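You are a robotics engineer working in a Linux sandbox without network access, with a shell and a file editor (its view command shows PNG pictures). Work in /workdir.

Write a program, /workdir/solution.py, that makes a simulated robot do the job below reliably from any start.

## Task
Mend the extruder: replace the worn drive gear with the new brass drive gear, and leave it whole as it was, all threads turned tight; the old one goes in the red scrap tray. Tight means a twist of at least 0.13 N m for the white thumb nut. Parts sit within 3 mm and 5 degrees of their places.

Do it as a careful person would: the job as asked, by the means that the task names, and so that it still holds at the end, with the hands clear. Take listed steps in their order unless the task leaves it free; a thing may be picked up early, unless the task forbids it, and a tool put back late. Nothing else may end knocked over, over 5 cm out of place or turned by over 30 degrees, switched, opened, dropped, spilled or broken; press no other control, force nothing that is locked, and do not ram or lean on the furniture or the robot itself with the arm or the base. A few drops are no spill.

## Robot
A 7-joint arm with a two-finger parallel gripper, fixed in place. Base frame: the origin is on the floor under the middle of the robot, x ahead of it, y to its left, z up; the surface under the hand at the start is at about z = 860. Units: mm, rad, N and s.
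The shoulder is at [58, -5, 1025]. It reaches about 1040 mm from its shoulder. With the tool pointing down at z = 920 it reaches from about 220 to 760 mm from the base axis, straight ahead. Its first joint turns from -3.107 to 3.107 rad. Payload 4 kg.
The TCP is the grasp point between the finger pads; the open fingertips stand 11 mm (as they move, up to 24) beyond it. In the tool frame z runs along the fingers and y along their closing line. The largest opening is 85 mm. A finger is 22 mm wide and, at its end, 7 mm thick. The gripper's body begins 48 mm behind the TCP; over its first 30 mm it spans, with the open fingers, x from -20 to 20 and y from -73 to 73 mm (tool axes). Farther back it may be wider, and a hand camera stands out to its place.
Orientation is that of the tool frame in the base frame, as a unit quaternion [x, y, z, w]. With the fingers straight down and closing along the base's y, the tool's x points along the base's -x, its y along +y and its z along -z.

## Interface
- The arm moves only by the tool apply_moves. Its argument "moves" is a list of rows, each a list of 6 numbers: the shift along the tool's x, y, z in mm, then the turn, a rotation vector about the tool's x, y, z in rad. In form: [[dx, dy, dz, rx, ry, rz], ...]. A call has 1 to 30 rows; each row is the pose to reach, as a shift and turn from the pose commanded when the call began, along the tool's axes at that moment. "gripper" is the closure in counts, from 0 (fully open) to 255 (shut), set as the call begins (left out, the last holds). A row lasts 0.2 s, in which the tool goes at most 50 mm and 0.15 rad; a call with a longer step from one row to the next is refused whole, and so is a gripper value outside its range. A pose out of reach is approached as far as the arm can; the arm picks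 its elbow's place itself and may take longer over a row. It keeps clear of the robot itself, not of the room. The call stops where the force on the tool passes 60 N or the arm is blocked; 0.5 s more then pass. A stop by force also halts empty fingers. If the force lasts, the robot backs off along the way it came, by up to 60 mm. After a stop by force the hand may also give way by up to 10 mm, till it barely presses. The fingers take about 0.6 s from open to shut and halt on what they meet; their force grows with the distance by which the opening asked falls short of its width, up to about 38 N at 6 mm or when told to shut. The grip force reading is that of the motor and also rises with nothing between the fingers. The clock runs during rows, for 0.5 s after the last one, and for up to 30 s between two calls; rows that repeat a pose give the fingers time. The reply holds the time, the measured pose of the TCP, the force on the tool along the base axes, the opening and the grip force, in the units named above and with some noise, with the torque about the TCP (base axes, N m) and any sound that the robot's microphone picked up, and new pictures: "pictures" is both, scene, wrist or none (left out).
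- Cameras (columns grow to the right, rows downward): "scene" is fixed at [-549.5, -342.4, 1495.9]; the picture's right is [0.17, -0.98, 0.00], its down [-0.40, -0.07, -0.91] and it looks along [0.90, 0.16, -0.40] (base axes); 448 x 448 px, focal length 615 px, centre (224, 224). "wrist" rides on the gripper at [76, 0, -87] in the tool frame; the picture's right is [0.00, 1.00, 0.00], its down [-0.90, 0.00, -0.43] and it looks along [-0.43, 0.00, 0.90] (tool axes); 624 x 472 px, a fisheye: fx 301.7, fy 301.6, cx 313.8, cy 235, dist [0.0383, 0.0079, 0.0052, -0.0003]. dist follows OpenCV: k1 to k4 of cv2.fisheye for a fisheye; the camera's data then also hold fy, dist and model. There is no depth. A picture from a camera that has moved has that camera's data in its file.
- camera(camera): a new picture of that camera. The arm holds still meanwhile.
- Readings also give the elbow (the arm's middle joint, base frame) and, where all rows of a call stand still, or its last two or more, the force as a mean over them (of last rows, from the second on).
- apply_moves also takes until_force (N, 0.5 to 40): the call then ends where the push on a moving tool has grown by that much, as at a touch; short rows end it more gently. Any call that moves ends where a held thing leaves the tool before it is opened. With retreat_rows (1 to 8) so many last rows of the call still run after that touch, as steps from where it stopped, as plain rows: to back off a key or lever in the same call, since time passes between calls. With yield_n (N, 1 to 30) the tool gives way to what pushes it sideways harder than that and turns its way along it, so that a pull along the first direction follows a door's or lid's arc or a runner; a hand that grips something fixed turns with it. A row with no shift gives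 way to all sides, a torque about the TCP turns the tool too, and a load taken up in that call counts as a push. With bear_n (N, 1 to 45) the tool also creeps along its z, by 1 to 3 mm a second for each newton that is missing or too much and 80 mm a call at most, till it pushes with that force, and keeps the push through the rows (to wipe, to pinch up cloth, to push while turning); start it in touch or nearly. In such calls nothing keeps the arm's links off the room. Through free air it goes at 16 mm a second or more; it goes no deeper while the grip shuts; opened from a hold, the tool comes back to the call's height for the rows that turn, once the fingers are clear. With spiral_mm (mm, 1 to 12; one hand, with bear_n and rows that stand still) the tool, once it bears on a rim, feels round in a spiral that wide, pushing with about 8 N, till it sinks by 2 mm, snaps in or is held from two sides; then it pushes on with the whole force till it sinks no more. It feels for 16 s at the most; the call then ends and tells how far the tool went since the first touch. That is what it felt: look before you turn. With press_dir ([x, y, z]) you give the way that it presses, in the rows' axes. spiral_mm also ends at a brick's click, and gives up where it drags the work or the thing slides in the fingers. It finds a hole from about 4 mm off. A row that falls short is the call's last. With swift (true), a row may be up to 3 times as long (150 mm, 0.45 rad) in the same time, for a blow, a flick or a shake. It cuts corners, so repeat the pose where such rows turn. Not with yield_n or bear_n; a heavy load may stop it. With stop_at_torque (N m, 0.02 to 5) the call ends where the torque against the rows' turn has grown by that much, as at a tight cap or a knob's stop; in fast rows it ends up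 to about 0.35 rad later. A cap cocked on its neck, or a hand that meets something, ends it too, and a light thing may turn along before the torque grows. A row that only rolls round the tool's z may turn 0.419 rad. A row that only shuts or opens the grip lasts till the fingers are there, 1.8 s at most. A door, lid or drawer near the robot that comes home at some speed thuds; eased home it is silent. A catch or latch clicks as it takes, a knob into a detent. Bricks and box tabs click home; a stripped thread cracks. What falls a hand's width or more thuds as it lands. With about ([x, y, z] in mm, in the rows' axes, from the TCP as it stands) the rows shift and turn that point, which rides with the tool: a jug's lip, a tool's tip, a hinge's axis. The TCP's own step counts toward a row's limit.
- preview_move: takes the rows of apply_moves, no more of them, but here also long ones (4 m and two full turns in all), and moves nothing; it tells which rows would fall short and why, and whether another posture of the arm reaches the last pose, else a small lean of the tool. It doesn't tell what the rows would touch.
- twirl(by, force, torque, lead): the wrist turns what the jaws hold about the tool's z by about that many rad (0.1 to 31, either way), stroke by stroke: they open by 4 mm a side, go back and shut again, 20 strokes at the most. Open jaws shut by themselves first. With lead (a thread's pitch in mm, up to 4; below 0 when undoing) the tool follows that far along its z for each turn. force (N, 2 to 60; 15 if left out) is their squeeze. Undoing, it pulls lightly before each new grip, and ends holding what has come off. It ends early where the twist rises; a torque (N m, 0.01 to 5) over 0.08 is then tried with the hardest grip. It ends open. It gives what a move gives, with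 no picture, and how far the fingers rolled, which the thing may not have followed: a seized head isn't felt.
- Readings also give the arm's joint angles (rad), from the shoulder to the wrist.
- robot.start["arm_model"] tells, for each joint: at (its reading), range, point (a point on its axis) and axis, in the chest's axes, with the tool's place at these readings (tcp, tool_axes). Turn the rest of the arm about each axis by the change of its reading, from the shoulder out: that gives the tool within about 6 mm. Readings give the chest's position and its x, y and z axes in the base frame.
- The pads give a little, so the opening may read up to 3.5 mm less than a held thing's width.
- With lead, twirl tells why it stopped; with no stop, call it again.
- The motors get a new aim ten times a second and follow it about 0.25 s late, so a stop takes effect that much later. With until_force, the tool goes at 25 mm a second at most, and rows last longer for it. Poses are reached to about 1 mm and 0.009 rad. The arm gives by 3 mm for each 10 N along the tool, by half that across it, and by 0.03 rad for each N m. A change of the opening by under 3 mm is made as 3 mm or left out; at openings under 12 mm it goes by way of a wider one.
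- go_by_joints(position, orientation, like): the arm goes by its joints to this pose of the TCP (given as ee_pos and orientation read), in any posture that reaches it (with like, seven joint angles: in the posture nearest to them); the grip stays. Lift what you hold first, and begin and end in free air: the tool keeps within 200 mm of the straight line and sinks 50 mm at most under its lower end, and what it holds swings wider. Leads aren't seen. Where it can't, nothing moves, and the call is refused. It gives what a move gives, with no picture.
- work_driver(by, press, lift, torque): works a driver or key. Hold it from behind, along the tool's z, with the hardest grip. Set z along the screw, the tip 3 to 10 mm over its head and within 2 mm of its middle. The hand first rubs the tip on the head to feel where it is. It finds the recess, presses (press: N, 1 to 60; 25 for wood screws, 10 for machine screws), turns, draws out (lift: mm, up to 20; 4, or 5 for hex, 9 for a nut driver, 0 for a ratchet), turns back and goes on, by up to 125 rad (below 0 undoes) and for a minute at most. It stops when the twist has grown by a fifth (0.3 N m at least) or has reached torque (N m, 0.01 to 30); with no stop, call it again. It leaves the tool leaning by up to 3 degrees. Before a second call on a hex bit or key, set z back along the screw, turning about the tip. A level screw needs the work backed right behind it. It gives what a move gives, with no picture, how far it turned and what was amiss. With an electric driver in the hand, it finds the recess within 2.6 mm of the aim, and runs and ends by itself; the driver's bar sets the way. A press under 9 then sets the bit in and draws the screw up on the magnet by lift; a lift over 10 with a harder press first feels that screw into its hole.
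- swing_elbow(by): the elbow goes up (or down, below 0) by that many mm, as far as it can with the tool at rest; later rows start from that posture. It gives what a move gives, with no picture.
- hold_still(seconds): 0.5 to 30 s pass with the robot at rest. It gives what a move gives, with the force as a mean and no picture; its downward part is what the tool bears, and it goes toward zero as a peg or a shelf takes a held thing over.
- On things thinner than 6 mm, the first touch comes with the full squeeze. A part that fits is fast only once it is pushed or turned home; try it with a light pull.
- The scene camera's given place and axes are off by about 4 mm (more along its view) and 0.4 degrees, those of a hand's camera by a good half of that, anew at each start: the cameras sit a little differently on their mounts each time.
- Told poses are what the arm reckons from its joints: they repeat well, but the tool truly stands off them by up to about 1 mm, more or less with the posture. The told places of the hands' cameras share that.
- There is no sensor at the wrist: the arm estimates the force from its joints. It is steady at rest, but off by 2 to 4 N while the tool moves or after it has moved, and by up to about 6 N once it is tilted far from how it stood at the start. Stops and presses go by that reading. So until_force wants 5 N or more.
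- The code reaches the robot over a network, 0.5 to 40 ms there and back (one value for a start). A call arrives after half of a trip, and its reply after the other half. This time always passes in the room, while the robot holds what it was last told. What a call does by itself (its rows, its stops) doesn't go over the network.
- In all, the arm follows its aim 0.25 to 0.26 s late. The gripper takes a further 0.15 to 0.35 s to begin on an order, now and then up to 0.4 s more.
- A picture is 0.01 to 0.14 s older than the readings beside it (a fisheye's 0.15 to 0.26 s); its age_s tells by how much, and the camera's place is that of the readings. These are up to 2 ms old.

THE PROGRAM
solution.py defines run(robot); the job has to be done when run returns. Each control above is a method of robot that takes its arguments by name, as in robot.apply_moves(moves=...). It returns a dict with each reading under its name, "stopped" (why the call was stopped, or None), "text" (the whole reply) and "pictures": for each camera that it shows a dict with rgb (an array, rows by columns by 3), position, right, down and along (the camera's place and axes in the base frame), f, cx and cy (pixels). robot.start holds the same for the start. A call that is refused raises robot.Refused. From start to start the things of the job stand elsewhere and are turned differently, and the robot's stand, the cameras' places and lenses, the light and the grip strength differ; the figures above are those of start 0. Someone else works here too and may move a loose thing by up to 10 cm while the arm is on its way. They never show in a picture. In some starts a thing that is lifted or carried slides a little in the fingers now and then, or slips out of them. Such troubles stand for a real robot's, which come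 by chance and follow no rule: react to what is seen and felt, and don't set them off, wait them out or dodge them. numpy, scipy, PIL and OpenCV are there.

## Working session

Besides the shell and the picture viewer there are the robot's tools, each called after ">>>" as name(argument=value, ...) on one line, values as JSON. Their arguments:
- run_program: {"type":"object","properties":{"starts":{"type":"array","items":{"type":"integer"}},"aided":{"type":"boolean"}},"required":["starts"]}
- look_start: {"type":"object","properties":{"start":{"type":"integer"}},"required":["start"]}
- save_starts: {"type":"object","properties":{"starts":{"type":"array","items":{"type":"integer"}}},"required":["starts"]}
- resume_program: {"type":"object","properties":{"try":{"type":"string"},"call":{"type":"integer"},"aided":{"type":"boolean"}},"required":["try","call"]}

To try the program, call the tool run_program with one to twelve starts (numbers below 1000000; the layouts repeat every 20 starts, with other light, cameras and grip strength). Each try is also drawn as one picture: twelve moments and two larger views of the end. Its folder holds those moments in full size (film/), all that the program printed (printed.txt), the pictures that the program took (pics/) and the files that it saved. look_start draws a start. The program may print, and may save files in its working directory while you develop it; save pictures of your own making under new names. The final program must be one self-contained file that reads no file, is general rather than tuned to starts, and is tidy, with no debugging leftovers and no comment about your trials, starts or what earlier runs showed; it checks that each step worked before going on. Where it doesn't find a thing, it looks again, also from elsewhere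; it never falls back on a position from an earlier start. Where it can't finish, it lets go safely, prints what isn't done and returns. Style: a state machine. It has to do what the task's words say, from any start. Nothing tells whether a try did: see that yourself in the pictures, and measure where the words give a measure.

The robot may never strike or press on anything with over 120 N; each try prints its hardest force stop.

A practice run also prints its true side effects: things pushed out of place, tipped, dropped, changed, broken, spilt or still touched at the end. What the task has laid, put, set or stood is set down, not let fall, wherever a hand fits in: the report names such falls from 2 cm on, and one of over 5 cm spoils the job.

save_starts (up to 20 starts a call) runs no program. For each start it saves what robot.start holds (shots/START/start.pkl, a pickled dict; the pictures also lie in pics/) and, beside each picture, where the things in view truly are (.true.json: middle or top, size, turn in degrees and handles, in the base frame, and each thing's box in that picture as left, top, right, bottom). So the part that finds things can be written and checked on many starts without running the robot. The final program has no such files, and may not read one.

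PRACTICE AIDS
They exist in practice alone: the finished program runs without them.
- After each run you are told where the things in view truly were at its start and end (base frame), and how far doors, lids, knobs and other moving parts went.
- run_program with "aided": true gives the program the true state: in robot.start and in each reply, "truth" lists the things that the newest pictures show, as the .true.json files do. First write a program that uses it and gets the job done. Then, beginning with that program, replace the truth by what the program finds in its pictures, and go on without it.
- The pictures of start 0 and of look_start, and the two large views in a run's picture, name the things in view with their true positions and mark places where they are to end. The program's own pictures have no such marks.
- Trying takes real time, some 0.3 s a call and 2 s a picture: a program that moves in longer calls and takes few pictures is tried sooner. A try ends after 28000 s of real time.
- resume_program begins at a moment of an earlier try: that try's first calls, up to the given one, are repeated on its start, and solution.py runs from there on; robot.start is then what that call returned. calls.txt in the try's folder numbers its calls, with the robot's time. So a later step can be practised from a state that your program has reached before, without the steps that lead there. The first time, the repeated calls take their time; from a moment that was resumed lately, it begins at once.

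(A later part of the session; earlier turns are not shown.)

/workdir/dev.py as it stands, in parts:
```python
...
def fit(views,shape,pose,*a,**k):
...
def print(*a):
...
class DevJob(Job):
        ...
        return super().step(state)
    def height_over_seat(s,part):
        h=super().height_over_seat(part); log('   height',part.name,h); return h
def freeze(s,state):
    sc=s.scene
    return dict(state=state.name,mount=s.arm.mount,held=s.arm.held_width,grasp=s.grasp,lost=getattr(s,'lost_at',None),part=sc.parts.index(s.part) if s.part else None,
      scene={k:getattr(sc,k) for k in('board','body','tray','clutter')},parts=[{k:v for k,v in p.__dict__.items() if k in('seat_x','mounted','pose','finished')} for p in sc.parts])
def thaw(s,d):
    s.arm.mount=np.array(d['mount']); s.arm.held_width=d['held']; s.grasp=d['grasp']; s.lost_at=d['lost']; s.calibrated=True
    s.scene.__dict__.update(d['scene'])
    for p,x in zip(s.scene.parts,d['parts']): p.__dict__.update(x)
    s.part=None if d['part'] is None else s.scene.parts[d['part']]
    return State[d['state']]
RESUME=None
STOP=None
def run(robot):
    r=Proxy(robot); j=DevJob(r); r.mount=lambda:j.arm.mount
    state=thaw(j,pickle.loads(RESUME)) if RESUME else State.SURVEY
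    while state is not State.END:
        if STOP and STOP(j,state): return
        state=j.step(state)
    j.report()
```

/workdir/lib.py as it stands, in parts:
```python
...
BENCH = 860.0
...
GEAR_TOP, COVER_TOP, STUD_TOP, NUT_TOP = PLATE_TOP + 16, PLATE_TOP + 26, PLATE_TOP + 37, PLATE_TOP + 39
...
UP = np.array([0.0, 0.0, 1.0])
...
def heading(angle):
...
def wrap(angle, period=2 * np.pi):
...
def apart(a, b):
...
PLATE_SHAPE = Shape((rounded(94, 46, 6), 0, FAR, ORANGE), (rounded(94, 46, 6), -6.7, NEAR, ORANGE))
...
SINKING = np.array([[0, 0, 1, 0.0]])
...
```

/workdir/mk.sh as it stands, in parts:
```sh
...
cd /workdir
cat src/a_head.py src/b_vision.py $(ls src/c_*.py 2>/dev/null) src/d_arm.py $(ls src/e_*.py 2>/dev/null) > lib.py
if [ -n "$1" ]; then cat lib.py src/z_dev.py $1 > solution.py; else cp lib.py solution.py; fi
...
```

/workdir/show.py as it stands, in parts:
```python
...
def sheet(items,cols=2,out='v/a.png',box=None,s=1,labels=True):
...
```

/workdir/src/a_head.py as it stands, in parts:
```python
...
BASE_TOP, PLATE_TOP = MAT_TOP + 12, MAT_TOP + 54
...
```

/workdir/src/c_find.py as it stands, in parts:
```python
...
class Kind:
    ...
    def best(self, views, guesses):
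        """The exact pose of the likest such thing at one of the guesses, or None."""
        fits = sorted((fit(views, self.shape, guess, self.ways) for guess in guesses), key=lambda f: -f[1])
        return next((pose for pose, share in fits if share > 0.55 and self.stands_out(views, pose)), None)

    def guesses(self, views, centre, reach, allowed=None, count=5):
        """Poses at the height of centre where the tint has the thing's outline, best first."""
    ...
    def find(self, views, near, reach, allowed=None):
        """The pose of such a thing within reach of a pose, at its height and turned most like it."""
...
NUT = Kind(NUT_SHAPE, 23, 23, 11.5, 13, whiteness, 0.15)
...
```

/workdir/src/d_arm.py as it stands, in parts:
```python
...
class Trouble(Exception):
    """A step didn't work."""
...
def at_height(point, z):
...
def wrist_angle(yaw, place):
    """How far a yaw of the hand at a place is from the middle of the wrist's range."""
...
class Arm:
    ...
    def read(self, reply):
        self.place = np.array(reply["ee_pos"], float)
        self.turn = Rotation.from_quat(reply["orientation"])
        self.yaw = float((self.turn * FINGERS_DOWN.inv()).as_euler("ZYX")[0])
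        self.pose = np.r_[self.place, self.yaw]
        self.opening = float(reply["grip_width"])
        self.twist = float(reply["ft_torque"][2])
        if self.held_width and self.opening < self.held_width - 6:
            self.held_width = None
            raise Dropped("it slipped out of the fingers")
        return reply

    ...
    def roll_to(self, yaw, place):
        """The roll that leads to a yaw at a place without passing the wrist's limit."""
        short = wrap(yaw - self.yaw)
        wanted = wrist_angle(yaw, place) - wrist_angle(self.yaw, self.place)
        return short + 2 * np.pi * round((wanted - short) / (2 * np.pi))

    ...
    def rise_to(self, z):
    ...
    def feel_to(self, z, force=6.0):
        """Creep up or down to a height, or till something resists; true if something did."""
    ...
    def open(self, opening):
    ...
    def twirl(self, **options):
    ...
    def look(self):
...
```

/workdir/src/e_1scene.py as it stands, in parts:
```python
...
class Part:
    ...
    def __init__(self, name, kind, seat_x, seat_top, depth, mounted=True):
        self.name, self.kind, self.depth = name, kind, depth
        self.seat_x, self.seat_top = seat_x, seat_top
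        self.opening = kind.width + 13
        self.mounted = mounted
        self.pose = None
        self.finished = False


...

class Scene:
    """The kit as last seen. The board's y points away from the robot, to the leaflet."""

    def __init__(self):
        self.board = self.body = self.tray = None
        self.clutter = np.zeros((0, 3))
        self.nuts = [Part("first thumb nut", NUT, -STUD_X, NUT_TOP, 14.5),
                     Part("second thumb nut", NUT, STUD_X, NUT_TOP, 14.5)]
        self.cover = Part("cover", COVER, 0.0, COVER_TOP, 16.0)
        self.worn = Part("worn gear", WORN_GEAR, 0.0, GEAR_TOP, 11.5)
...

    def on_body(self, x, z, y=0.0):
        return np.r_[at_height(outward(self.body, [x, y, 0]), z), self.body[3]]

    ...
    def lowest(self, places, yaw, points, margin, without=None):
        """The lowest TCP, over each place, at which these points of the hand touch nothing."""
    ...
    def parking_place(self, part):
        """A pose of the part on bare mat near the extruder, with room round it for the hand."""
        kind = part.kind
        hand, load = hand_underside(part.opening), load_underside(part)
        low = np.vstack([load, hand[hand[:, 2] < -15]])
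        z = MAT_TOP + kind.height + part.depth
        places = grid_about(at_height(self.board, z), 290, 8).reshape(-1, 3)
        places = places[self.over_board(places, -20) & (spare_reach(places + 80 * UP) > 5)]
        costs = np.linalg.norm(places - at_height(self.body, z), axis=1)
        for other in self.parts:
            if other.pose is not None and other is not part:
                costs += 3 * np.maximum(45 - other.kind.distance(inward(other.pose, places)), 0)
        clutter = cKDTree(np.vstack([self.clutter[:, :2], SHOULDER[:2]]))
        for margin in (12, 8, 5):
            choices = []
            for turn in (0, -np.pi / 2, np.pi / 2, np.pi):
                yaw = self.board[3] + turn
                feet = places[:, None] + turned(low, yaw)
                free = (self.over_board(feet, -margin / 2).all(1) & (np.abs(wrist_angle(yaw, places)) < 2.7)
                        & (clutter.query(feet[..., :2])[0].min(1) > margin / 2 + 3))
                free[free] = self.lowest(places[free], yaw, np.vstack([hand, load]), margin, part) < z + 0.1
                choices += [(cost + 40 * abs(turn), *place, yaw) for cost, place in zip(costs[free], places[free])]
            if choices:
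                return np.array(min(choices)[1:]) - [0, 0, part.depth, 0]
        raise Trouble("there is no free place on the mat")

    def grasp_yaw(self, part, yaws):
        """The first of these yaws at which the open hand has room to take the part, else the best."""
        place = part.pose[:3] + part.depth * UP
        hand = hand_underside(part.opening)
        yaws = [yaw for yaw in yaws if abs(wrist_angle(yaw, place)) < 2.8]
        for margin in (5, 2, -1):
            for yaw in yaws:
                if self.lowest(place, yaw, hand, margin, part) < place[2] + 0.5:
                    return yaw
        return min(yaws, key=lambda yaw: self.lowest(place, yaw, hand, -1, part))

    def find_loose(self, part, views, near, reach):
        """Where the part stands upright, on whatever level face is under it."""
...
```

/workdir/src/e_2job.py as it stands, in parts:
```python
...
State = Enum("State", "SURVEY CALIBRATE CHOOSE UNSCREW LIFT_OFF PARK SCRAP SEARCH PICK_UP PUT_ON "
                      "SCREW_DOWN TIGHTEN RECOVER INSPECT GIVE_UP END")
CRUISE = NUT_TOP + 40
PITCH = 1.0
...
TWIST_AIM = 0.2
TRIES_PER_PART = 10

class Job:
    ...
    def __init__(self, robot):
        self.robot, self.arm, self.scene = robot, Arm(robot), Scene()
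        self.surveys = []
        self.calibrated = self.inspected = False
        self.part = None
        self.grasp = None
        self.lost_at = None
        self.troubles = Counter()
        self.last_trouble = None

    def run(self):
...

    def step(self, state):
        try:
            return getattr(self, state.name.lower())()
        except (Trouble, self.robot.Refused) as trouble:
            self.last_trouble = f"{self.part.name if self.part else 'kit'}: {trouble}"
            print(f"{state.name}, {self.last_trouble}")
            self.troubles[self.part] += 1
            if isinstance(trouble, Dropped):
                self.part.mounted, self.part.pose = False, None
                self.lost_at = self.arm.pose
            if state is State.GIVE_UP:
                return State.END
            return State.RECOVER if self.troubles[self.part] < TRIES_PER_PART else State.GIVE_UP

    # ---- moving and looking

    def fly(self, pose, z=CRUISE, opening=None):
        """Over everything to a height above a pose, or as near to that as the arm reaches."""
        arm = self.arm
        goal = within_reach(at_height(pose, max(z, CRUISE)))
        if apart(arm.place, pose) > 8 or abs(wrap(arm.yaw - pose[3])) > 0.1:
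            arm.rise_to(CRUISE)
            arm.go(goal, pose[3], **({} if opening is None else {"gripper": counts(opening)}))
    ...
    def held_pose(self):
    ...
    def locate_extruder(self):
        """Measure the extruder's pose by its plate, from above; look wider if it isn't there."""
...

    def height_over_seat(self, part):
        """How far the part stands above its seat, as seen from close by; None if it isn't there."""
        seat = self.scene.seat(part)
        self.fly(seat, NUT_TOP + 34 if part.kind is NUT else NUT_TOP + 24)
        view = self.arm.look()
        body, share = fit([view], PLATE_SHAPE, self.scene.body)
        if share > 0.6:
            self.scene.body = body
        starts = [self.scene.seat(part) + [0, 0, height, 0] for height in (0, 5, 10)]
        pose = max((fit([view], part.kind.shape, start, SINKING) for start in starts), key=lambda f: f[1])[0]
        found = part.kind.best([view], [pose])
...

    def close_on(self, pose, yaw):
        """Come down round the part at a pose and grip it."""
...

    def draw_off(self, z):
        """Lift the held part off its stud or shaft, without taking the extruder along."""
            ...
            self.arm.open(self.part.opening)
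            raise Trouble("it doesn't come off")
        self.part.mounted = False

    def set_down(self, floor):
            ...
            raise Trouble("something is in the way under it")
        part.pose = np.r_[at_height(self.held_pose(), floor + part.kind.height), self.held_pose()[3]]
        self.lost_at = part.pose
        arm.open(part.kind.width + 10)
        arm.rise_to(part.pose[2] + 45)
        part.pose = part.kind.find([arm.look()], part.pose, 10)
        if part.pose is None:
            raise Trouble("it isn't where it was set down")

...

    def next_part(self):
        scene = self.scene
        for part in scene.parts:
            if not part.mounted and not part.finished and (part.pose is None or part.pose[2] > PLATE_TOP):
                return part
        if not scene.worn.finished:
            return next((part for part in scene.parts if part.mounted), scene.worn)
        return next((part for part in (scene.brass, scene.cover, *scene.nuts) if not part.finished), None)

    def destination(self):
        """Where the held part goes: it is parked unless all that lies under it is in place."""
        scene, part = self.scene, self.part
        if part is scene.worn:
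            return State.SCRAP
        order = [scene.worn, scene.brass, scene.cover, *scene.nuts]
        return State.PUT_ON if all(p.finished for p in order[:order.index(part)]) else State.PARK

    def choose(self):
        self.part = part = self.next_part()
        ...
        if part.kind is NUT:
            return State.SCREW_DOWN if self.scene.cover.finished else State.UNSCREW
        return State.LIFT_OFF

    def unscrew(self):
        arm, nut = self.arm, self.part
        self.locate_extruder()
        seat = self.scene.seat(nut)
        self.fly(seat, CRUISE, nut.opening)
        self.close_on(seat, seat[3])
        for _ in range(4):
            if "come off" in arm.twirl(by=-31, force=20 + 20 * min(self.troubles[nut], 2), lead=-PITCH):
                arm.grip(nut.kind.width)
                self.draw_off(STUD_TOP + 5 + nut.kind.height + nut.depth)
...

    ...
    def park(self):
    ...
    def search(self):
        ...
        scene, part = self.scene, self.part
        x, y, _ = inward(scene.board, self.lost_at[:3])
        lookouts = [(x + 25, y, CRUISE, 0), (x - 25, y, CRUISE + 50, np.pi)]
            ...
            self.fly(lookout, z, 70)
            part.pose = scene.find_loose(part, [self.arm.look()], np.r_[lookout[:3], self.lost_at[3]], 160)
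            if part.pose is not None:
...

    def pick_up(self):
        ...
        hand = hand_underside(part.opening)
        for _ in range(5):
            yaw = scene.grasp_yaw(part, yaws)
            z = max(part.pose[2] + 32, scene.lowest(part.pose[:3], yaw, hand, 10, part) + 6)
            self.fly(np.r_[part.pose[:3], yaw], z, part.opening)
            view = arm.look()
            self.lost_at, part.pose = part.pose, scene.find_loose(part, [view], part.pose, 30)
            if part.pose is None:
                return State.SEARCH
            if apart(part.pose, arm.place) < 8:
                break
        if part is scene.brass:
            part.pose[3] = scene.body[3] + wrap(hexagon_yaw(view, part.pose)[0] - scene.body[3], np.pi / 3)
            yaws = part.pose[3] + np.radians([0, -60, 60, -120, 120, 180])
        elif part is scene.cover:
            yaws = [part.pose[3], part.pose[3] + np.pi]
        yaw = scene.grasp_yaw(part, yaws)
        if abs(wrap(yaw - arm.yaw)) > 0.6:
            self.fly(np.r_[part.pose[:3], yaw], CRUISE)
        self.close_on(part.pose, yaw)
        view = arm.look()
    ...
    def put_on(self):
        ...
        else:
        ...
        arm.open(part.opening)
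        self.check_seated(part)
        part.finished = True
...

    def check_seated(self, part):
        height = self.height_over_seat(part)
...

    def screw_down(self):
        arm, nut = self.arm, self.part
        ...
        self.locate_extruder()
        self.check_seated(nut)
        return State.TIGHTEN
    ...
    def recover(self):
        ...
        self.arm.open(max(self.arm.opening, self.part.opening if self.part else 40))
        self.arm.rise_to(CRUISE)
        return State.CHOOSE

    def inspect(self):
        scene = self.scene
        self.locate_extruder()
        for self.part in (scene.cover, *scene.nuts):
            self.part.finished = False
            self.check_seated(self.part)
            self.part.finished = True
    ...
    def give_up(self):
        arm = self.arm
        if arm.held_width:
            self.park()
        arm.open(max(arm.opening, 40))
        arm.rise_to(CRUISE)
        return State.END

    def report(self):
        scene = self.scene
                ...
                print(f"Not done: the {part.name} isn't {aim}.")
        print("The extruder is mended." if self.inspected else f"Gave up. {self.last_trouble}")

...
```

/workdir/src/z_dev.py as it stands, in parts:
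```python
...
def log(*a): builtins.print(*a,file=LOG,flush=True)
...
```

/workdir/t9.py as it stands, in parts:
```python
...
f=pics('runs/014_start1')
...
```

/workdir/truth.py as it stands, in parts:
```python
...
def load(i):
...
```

```bash
cd /workdir && cd runs/015_start4 && ls | grep -E '^(state_)?[0-9]+\.pkl$' | awk '{n=$0; gsub(/[^0-9]/,"",n); if (n+0>215) print}' | xargs rm -f; ls pics | wc -l; rm -rf pics; head -400 log.txt > l2; mv l2 log.txt; cd ../..; du -sh runs; awk '/^#4[0-9] /,/^#58 /' runs/015_start4/log.txt | cut -c1-250 | head -30; python3 - <<'E'
from show import *
import glob
d='runs/015_start4/'
sheet([d+x+'.pkl' for x in ('053','058','079','098','123','183')],3,s=0.8)
E
```

```text
9110
1.1G	runs
#40 mv {until_force:6.0,n:8,end:[-0.02,-0.01,12.8,0.0,0.0,0.0]} | t 57.8 p [673.4, -237.1, 977.1] ypr [-143.6    0.1    0. ] F [0.1, 0.6, -0.3] Tz -0.15 w 36.0 0.2 q37 0.173 1.056 
#41 mv {gripper:255,n:1,end:[0.0,0.0,0.0,0.0,0.0,0.0]} | t 58.9 p [673.1, -236.6, 977.1] ypr [-143.5    0.1    0. ] F [-0.38, 0.93, 0.07] Tz -0.17 w 22.8 43.7 q37 0.173 1.056 
#42 twirl {by:-31,force:20,lead:-1.0} | t 129.2 p [673.1, -236.6, 979.6] ypr [-43.7   0.3  -0.1] F [1.61, 0.92, -1.69] Tz -0.27 w 34.8 0.1 q37 -0.258 2.681 fingers rolled: -14.312 ; strokes: 6
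#43 twirl {by:-31,force:20,lead:-1.0} | t 196.9 p [673.5, -236.7, 982.3] ypr [-43.8  -0.3  -0.6] F [-1.31, 0.55, -0.93] Tz -0.12 w 34.8 0.1 q37 -0.29 2.667 fingers rolled: -12.566 ; strokes: 5
#44 twirl {by:-31,force:20,lead:-1.0} | t 263.6 p [673.0, -236.6, 989.5] ypr [-43.9  -0.2  -0.4] F [1.1, 1.0, -1.1] Tz -0.16 w 22.8 44.0 q37 -0.309 2.665 fingers rolled: -12.566 ; strokes: 5 ; stopped: it has come off its thread and is still held
#45 mv {gripper:255,n:1,end:[0.0,0.0,0.0,0.0,0.0,0.0]} | t 264.3 p [673.0, -236.6, 989.5] ypr [-43.9  -0.2  -0.4] F [1.05, 1.05, -1.1] Tz -0.16 w 22.8 43.7 q37 -0.309 2.665 
#46 mv {until_force:8.0,n:2,end:[-0.01,-0.02,-3.0,0.0,0.0,0.0]} | t 265.2 p [673.3, -236.6, 992.4] ypr [-43.9  -0.1  -0.6] F [1.0, -0.4, -0.9] Tz -0.12 w 22.8 43.9 q37 -0.309 2.669 
STATE PARK first thumb nut t 265.2 call 46 grasp [ -0.1   0.  -15.1   0. ] pose None body [ 644.4 -258.2  923.   216.5]
#47 mv {n:1,end:[-0.01,-0.05,-5.1,0.0,0.0,0.0]} | t 266.4 p [673.1, -236.7, 997.9] ypr [-43.8  -0.2  -0.4] F [0.3, 1.3, -0.8] Tz -0.22 w 22.8 43.9 q37 -0.307 2.672 
#48 mv {n:13,end:[4.92,-123.82,1.3,-0.0,0.01,1.62]} | t 269.6 p [583.9, -322.6, 997.6] ypr [-136.1    0.1   -0.1] F [0.2, 2.0, -1.4] Tz -0.08 w 22.8 44.0 q37 -0.059 1.3 
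#49 mv {until_force:6.0,n:30,end:[-0.27,0.12,104.5,0.0,0.0,0.0]} | t 276.2 p [583.2, -322.7, 898.4] ypr [-136.6    0.1   -0.1] F [0.9, 2.6, 1.4] Tz -0.1 w 22.8 43.5 q37 -0.061 1.285 stopped in row 30: the force on the tool changed by as much as was a
#50 mv {gripper:155,n:1,end:[0.0,0.0,0.0,0.0,0.0,0.0]} | t 277.3 p [583.7, -323.0, 898.4] ypr [-136.6    0.1   -0.1] F [1.42, 1.71, 0.54] Tz -0.1 w 33.5 0.0 q37 -0.061 1.285 
#51 mv {n:2,end:[0.07,-0.03,-28.6,0.0,0.0,0.0]} | t 278.2 p [583.7, -323.2, 927.2] ypr [-136.6    0.3   -0. ] F [0.0, 0.0, -1.6] Tz -0.13 w 33.5 0.1 q37 -0.063 1.286 
#52 hold  | t 279.3 p [583.7, -323.2, 926.8] ypr [-136.7    0.1   -0.1] F [0.05, -0.01, -1.57] Tz -0.12 w 33.5 0.0 q37 -0.063 1.286 
#53 picture
PRINT PARK, first thumb nut: it isn't where it was set down
STATE RECOVER first thumb nut t 279.3 call 53 grasp [ -0.1   0.  -15.1   0. ] pose None body [ 644.4 -258.2  923.   216.5]
#54 mv {gripper:146,n:1,end:[0.0,0.0,0.0,0.0,0.0,0.0]} | t 280.6 p [583.7, -323.2, 926.8] ypr [-136.6    0.1   -0.1] F [0.07, 0.01, -1.57] Tz -0.12 w 36.9 0.1 q37 -0.063 1.286 
#55 mv {n:4,end:[0.2,-0.08,-75.2,0.0,0.0,0.0]} | t 281.9 p [583.4, -322.6, 1002.1] ypr [-136.6    0.2   -0.2] F [1.3, 1.6, -1.3] Tz -0.23 w 36.9 0.1 q37 -0.063 1.292 
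STATE CHOOSE first thumb nut t 281.9 call 55 grasp [ -0.1   0.  -15.1   0. ] pose None body [ 644.4 -258.2  923.   216.5]
STATE SEARCH first thumb nut t 281.9 call 55 grasp [ -0.1   0.  -15.1   0. ] pose None body [ 644.4 -258.2  923.   216.5]
#56 mv {gripper:45,n:1,end:[-25.16,-0.06,0.02,-0.0,-0.0,-0.0]} | t 283.1 p [565.3, -339.7, 1002.4] ypr [-136.6   -0.3    0.1] F [0.6, 2.0, -0.1] Tz -0.08 w 70.8 0.1 q37 -0.061 1.326 
#57 hold  | t 284.1 p [565.3, -339.7, 1002.1] ypr [-136.6   -0.3    0.1] F [0.61, 2.03, -0.12] Tz -0.09 w 70.8 0.1 q37 -0.061 1.326 
#58 picture
```

View /workdir/v/a.png

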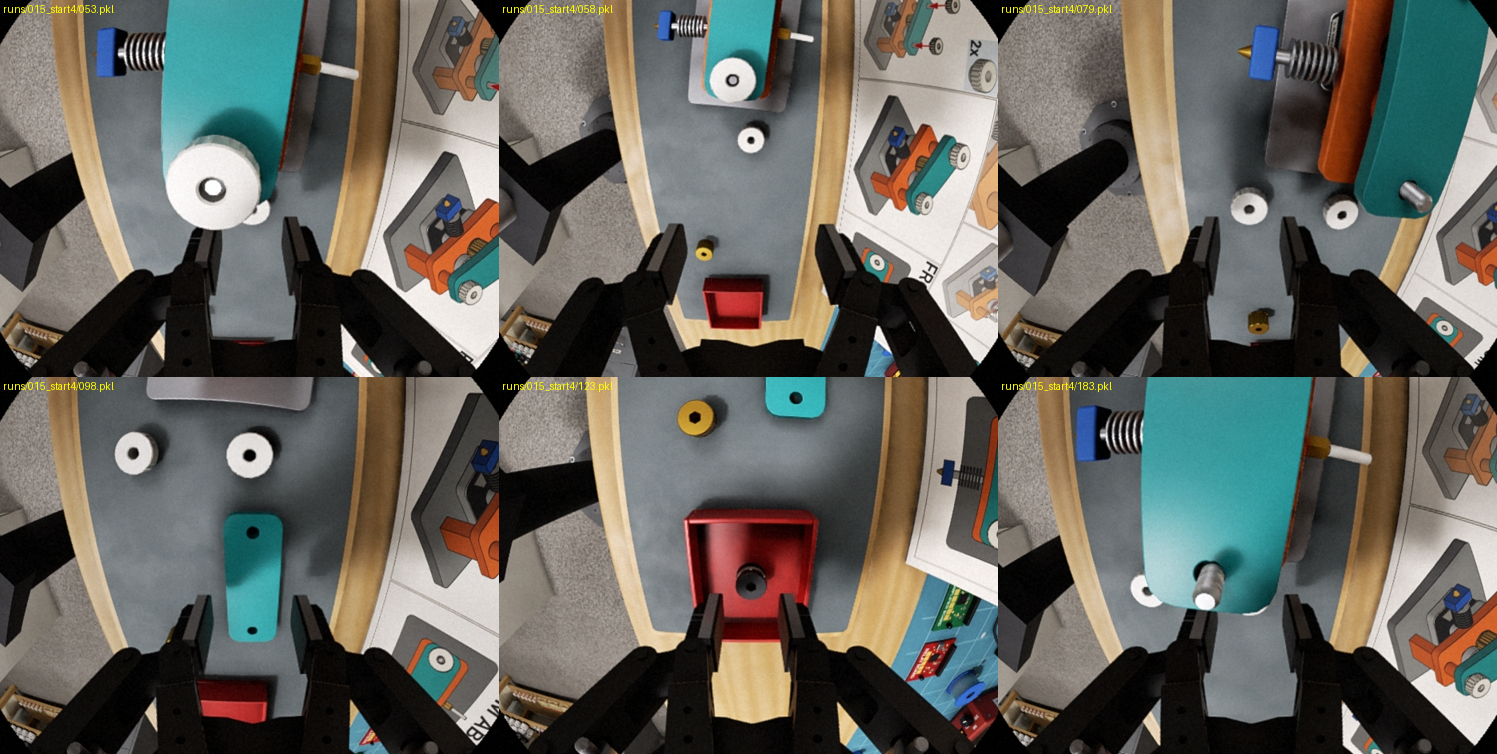

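```bash
cd /workdir && grep -h twirl runs/00[7-9]_start4/log.txt runs/01[01]_start*/log.txt 2>/dev/null | cut -c1-260 | head -8
python3 - <<'E'
def sub(p,a,b,n=1):
    s=open(p).read(); assert s.count(a)>=1,(p,a); open(p,'w').write(s.replace(a,b))
A='src/d_arm.py'
sub(A,'''        self.twist = float(reply["ft_torque"][2])
''','''        self.twist = float(reply["ft_torque"][2])
        self.wrist = float(reply["joint angles"][6])
''')
sub(A,'''        wanted = wrist_angle(yaw, place) - wrist_angle(self.yaw, self.place)
''','''        wanted = wrist_angle(yaw, place) - self.wrist
''')
C='src/c_find.py'
sub(C,'''        """The exact pose of the likest such thing at one of the guesses, or None."""
        fits = sorted((fit(views, self.shape, guess, self.ways) for guess in guesses), key=lambda f: -f[1])
''','''        """The exact pose of such a thing at one of the guesses, likest and nearest to the first; or None."""
        fits = [fit(views, self.shape, guess, self.ways) for guess in guesses]
        fits.sort(key=lambda f: apart(f[0], guesses[0]) / 150 - f[1])
''')
S='src/e_1scene.py'
sub(S,'''        self.pose = None
        self.finished = False
''','''        self.pose = self.last_seen = None
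        self.finished = False

    def lose(self, last_seen):
        self.mounted, self.pose, self.last_seen = False, None, last_seen
''')
sub(S,'''class Scene:
''','''def line_of_sight(part):
    """Points that must be free for the hand's camera to see the held part."""
    near, half = -part.kind.length / 2, part.kind.width / 2
    return np.linspace([(near, y, -part.depth) for y in (-half, 0, half)], [(-76, 0, 87)] * 3, 10)[2:].reshape(-1, 3)


class Scene:
''')
sub(S,'''        low = np.vstack([load, hand[hand[:, 2] < -15]])
''','''        low = np.vstack([load, hand[hand[:, 2] < -15]])
        whole = np.vstack([load, hand, line_of_sight(part)])
''')
sub(S,"np.vstack([hand, load]), margin, part)","whole, margin, part)")
sub(S,'''        for margin in (5, 2, -1):
            for yaw in yaws:
                if self.lowest(place, yaw, hand, margin, part) < place[2] + 0.5:
''','''        for points, margin in ((np.vstack([hand, line_of_sight(part)]), 5), (hand, 5), (hand, 2), (hand, -1)):
            for yaw in yaws:
                if self.lowest(place, yaw, points, margin, part) < place[2] + 0.5:
''')
J='src/e_2job.py'
sub(J,"TRIES_PER_PART = 10","TRIES = 6")
sub(J,'''        self.lost_at = None
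        self.troubles = Counter()
''','''        self.visits = Counter()
''')
s=open(J).read()
a=s.index("    def step(self, state):"); b=s.index("    # ---- moving and looking")
s=s[:a]+'''    def step(self, state):
        self.visits[state, self.part] += 1
        if self.visits[state, self.part] > (4 * TRIES if state in (State.CHOOSE, State.RECOVER) else TRIES):
            state = State.GIVE_UP
        try:
            return getattr(self, state.name.lower())()
        except (Trouble, self.robot.Refused) as trouble:
            print(f"{state.name}, {self.part.name if self.part else 'kit'}: {trouble}")
            if isinstance(trouble, Dropped):
                self.part.lose(self.arm.pose)
            return State.END if state is State.GIVE_UP else State.RECOVER

    def tries(self, state):
        return self.visits[state, self.part]

'''+s[b:]
open(J,'w').write(s)
sub(J,"        self.last_trouble = None\n","")
sub(J,'''        part.pose = np.r_[at_height(self.held_pose(), floor + part.kind.height), self.held_pose()[3]]
        self.lost_at = part.pose
        arm.open(part.kind.width + 10)
        arm.rise_to(part.pose[2] + 45)
        part.pose = part.kind.find([arm.look()], part.pose, 10)
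''','''        part.lose(np.r_[at_height(self.held_pose(), floor + part.kind.height), self.held_pose()[3]])
        arm.open(part.kind.width + 10)
        arm.rise_to(part.last_seen[2] + 45)
        part.pose = self.scene.find_loose(part, [arm.look()], part.last_seen, 10)
''')
sub(J,'''            return State.SCREW_DOWN if self.scene.cover.finished else State.UNSCREW
''','''            once_more = self.scene.cover.finished and self.tries(State.SCREW_DOWN) % 2 == 1
            return State.SCREW_DOWN if once_more else State.UNSCREW
''')
sub(J,'''        self.locate_extruder()
        seat = self.scene.seat(nut)
        self.fly(seat, CRUISE, nut.opening)
        self.close_on(seat, seat[3])
        for _ in range(4):
            if "come off" in arm.twirl(by=-31, force=20 + 20 * min(self.troubles[nut], 2), lead=-PITCH):
''','''        self.take_nut()
        for _ in range(5):
            if "come off" in arm.twirl(by=-31, force=20 * min(self.tries(State.UNSCREW), 3), lead=-PITCH):
''')
sub(J,'''    def draw_off(self, z):''','''    def take_nut(self):
        """Grip the nut on its stud, at whatever height it stands."""
        self.locate_extruder()
        height = self.height_over_seat()
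        seat = self.scene.seat(self.part) + max(height, 0.0) * np.r_[UP, 0]
        self.fly(seat, self.arm.place[2], self.part.opening)
        self.close_on(seat, seat[3])

    def draw_off(self, z):''')
s=open(J).read()
a=s.index("    def height_over_seat(self, part):"); b=s.index("    def close_on(")
s=s[:a]+'''    def height_over_seat(self):
        """How far the mounted part stands above its seat, as seen from close by."""
        scene, part = self.scene, self.part
        for z in (NUT_TOP + 34 if part.kind is NUT else NUT_TOP + 24, CRUISE + 10):
            self.fly(scene.seat(part), z, part.opening)
            view = self.arm.look()
            body, share = fit([view], PLATE_SHAPE, scene.body)
            if share > 0.6:
                scene.body = body
            starts = [scene.seat(part) + [0, 0, height, 0] for height in (0, 5, 10)]
            pose = max((fit([view], part.kind.shape, start, SINKING) for start in starts), key=lambda f: f[1])[0]
            found = part.kind.best([view], [pose])
            if found is not None and apart(found, pose) < 2:
                return pose[2] - part.seat_top
        part.lose(scene.seat(part))
        raise Trouble("it isn't at its seat")

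    def check_seated(self):
        height = self.height_over_seat()
        if abs(height) > 2.2:
            raise Trouble(f"it stands {height:.1f} mm over its seat")

'''+s[b:]
a=s.index("    def check_seated(self, part):"); b=s.index("    def screw_down(")
s=s[:a]+s[b:]
s=s.replace("self.check_seated(part)","self.check_seated()").replace("self.check_seated(nut)","self.check_seated()").replace("self.check_seated(self.part)","self.check_seated()")
s=s.replace("self.lost_at[:3]","part.last_seen[:3]").replace("self.lost_at[3]","part.last_seen[3]")
open(J,'w').write(s)
sub(J,'''        for _ in range(5):
            yaw = scene.grasp_yaw(part, yaws)
            z = max(part.pose[2] + 32, scene.lowest(part.pose[:3], yaw, hand, 10, part) + 6)
            self.fly(np.r_[part.pose[:3], yaw], z, part.opening)
            view = arm.look()
            self.lost_at, part.pose = part.pose, scene.find_loose(part, [view], part.pose, 30)
            if part.pose is None:
                return State.SEARCH
            if apart(part.pose, arm.place) < 8:
                break
''','''        for _ in range(5):
            expected, yaw = part.pose, scene.grasp_yaw(part, yaws)
            low = max(expected[2] + 32, scene.lowest(expected[:3], yaw, hand, 10, part) + 6)
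            for ahead, z in ((0, low), (60, CRUISE)):
                self.fly(np.r_[expected[:3] + ahead * heading(yaw), yaw], z, part.opening)
                view = arm.look()
                part.pose = scene.find_loose(part, [view], expected, 30 + 1.5 * ahead)
                if part.pose is not None:
                    break
            else:
                part.lose(expected)
                return State.SEARCH
            if apart(part.pose, expected) < 8:
                break
''')
sub(J,'''        if abs(wrap(yaw - arm.yaw)) > 0.6:
            self.fly(np.r_[part.pose[:3], yaw], CRUISE)
''','''        if abs(wrap(yaw - arm.yaw)) > 0.6 or apart(part.pose, arm.place) > 8:
            self.fly(np.r_[part.pose[:3], yaw], CRUISE)
''')
sub(J,'''            self.locate_extruder()
            seat = self.scene.seat(nut) + [0, 0, max(self.height_over_seat(nut) or 0.0, 0.0), 0]
            self.fly(seat, CRUISE, nut.opening)
            self.close_on(seat, seat[3])
        for _ in range(2):
''','''            self.take_nut()
        for _ in range(5):
''')
sub(J,'''        self.arm.rise_to(CRUISE)
        return State.CHOOSE
''','''        self.arm.rise_to(CRUISE)
        for part in self.scene.parts:
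            if part.pose is not None and not part.finished:
                part.lose(part.pose)
        return State.CHOOSE
''')
sub(J,'''        if arm.held_width:
            self.park()
''','''        if arm.held_width:
            try:
                self.park()
            except Trouble:
                if arm.held_width:
                    arm.feel_to(BENCH + self.part.kind.height + self.part.depth)
''')
sub(J,'''f"Gave up. {self.last_trouble}")''','''"Gave up before the job was done.")''')
D='dev.py'
sub(D,'''    def height_over_seat(s,part):
        h=super().height_over_seat(part); log('   height',part.name,h); return h''','''    def height_over_seat(s):
        h=super().height_over_seat(); log('   height',s.part.name,h); return h''')
sub(D,"lost=getattr(s,'lost_at',None),","")
sub(D," s.lost_at=d['lost'];","")
sub(D,"'pose','finished')","'pose','finished','last_seen')")
sub(D,"        if STOP and STOP(j,state): return\n","        if (STOP and STOP(j,state)) or r.last['t']>CAP or r.n>900: log('CUT'); return\n")
sub(D,"STOP=None","STOP=None\nCAP=1500")
E
./mk.sh dev.py; python3 t9.py; python3 - <<'E'
import pickle
d=pickle.load(open('/workdir/shots/0/start.pkl','rb')); print(d.keys())
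E
```

```text
#53 twirl {by:20,force:20,torque:0.16,lead:1.0} | t 519.3 p [673.6, -236.9, 978.4] ypr [-13.1  -0.5   0.1] F [1.41, 0.07, -0.16] Tz -0.11 w 34.4 0.0 q37 0.553 -2.847 fingers rolled: 16.581 ; strokes: 6
#56 twirl {by:20,force:20,torque:0.16,lead:1.0} | t 592.6 p [673.3, -236.7, 976.6] ypr [-3.4 -0.5  0. ] F [0.26, 0.47, -1.6] Tz -0.11 w 34.4 0.1 q37 0.504 -2.688 fingers rolled: 15.533 ; strokes: 6
#59 twirl {by:20,force:20,torque:0.16,lead:1.0} | t 631.9 p [673.4, -236.6, 974.2] ypr [72.4 -0.  -0.2] F [1.13, -0.09, -0.82] Tz -0.1 w 34.4 0.1 q37 0.298 -1.422 fingers rolled: 5.62 ; strokes: 4 ; stopped: the twist at the wrist rose to the torque asked for
[ 0.05  0.89 -1.02  0.    0.   -0.  ]
[ 325.7 -407.5  893.   225.2] [ 375.5 -315.   885.   180. ]
first thumb nut [-67.82  11.67  13.  ] 0.0 0.534639835357666
second thumb nut [113.37  44.66  13.  ] 0.0 0.5332136154174805
cover [-107.69  -39.03    8.  ] 0.0 0.3741428852081299
dict_keys(['stopped', 'text', 't', 'ee_pos', 'orientation', 'force', 'ft_torque', 'grip_width', 'grip_force', 'joint angles', 'elbow', 'chest position', 'chest axes', 'pictures', 'arm_model'])
```

```bash
cd /workdir && cat > ed.py <<'E'
def sub(p,a,b):
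    s=open(p).read(); assert s.count(a)>=1,(p,a); open(p,'w').write(s.replace(a,b))
def between(p,a,b,new):
    s=open(p).read(); i=s.index(a); j=s.index(b,i); open(p,'w').write(s[:i]+new+s[j:])
H,V,C,A,S,J=['src/'+x for x in('a_head.py','b_vision.py','c_find.py','d_arm.py','e_1scene.py','e_2job.py')]
E
python3 - <<'E'
from ed import *
between(J,"    def next_part(self):","    def choose(self):",'''    def next_part(self):
        """First what has gone astray, then what covers the next part to be dealt with, then that part."""
        scene = self.scene
        for part in scene.parts:
            if not part.mounted and not part.finished and (part.pose is None or part.pose[2] > PLATE_TOP):
                return part
        due = scene.due()
        if due is None or due.kind is NUT:
            return due
        return next((part for part in (*scene.nuts, scene.cover) if part.mounted), due)

    def destination(self):
        """Where the held part goes: it is parked unless all that comes before it is done."""
        if self.part is self.scene.worn:
            return State.SCRAP
        return State.PUT_ON if self.part is self.scene.due() else State.PARK

''')
sub(S,'''    def on_body(self''','''    def due(self):
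        """The next part that has to get to its place."""
        return next((part for part in (self.worn, self.brass, self.cover, *self.nuts) if not part.finished), None)

    def on_body(self''')
sub(J,"once_more = self.scene.cover.finished and","once_more = part is self.scene.due() and")
sub(J,'''            raise Trouble("it doesn't come off")
        self.part.mounted = False
''','''            raise Trouble("it doesn't come off")
        self.part.mounted = self.part.finished = False
''')
E
./mk.sh dev.py; python3 t9.py
```

```text
[ 0.05  0.89 -1.02  0.    0.   -0.  ]
[ 325.7 -407.5  893.   225.2] [ 375.5 -315.   885.   180. ]
first thumb nut [-67.82  11.67  13.  ] 0.0 0.5733847618103027
second thumb nut [113.37  44.66  13.  ] 0.0 0.599705696105957
cover [-107.69  -39.03    8.  ] 0.0 0.4044177532196045
```

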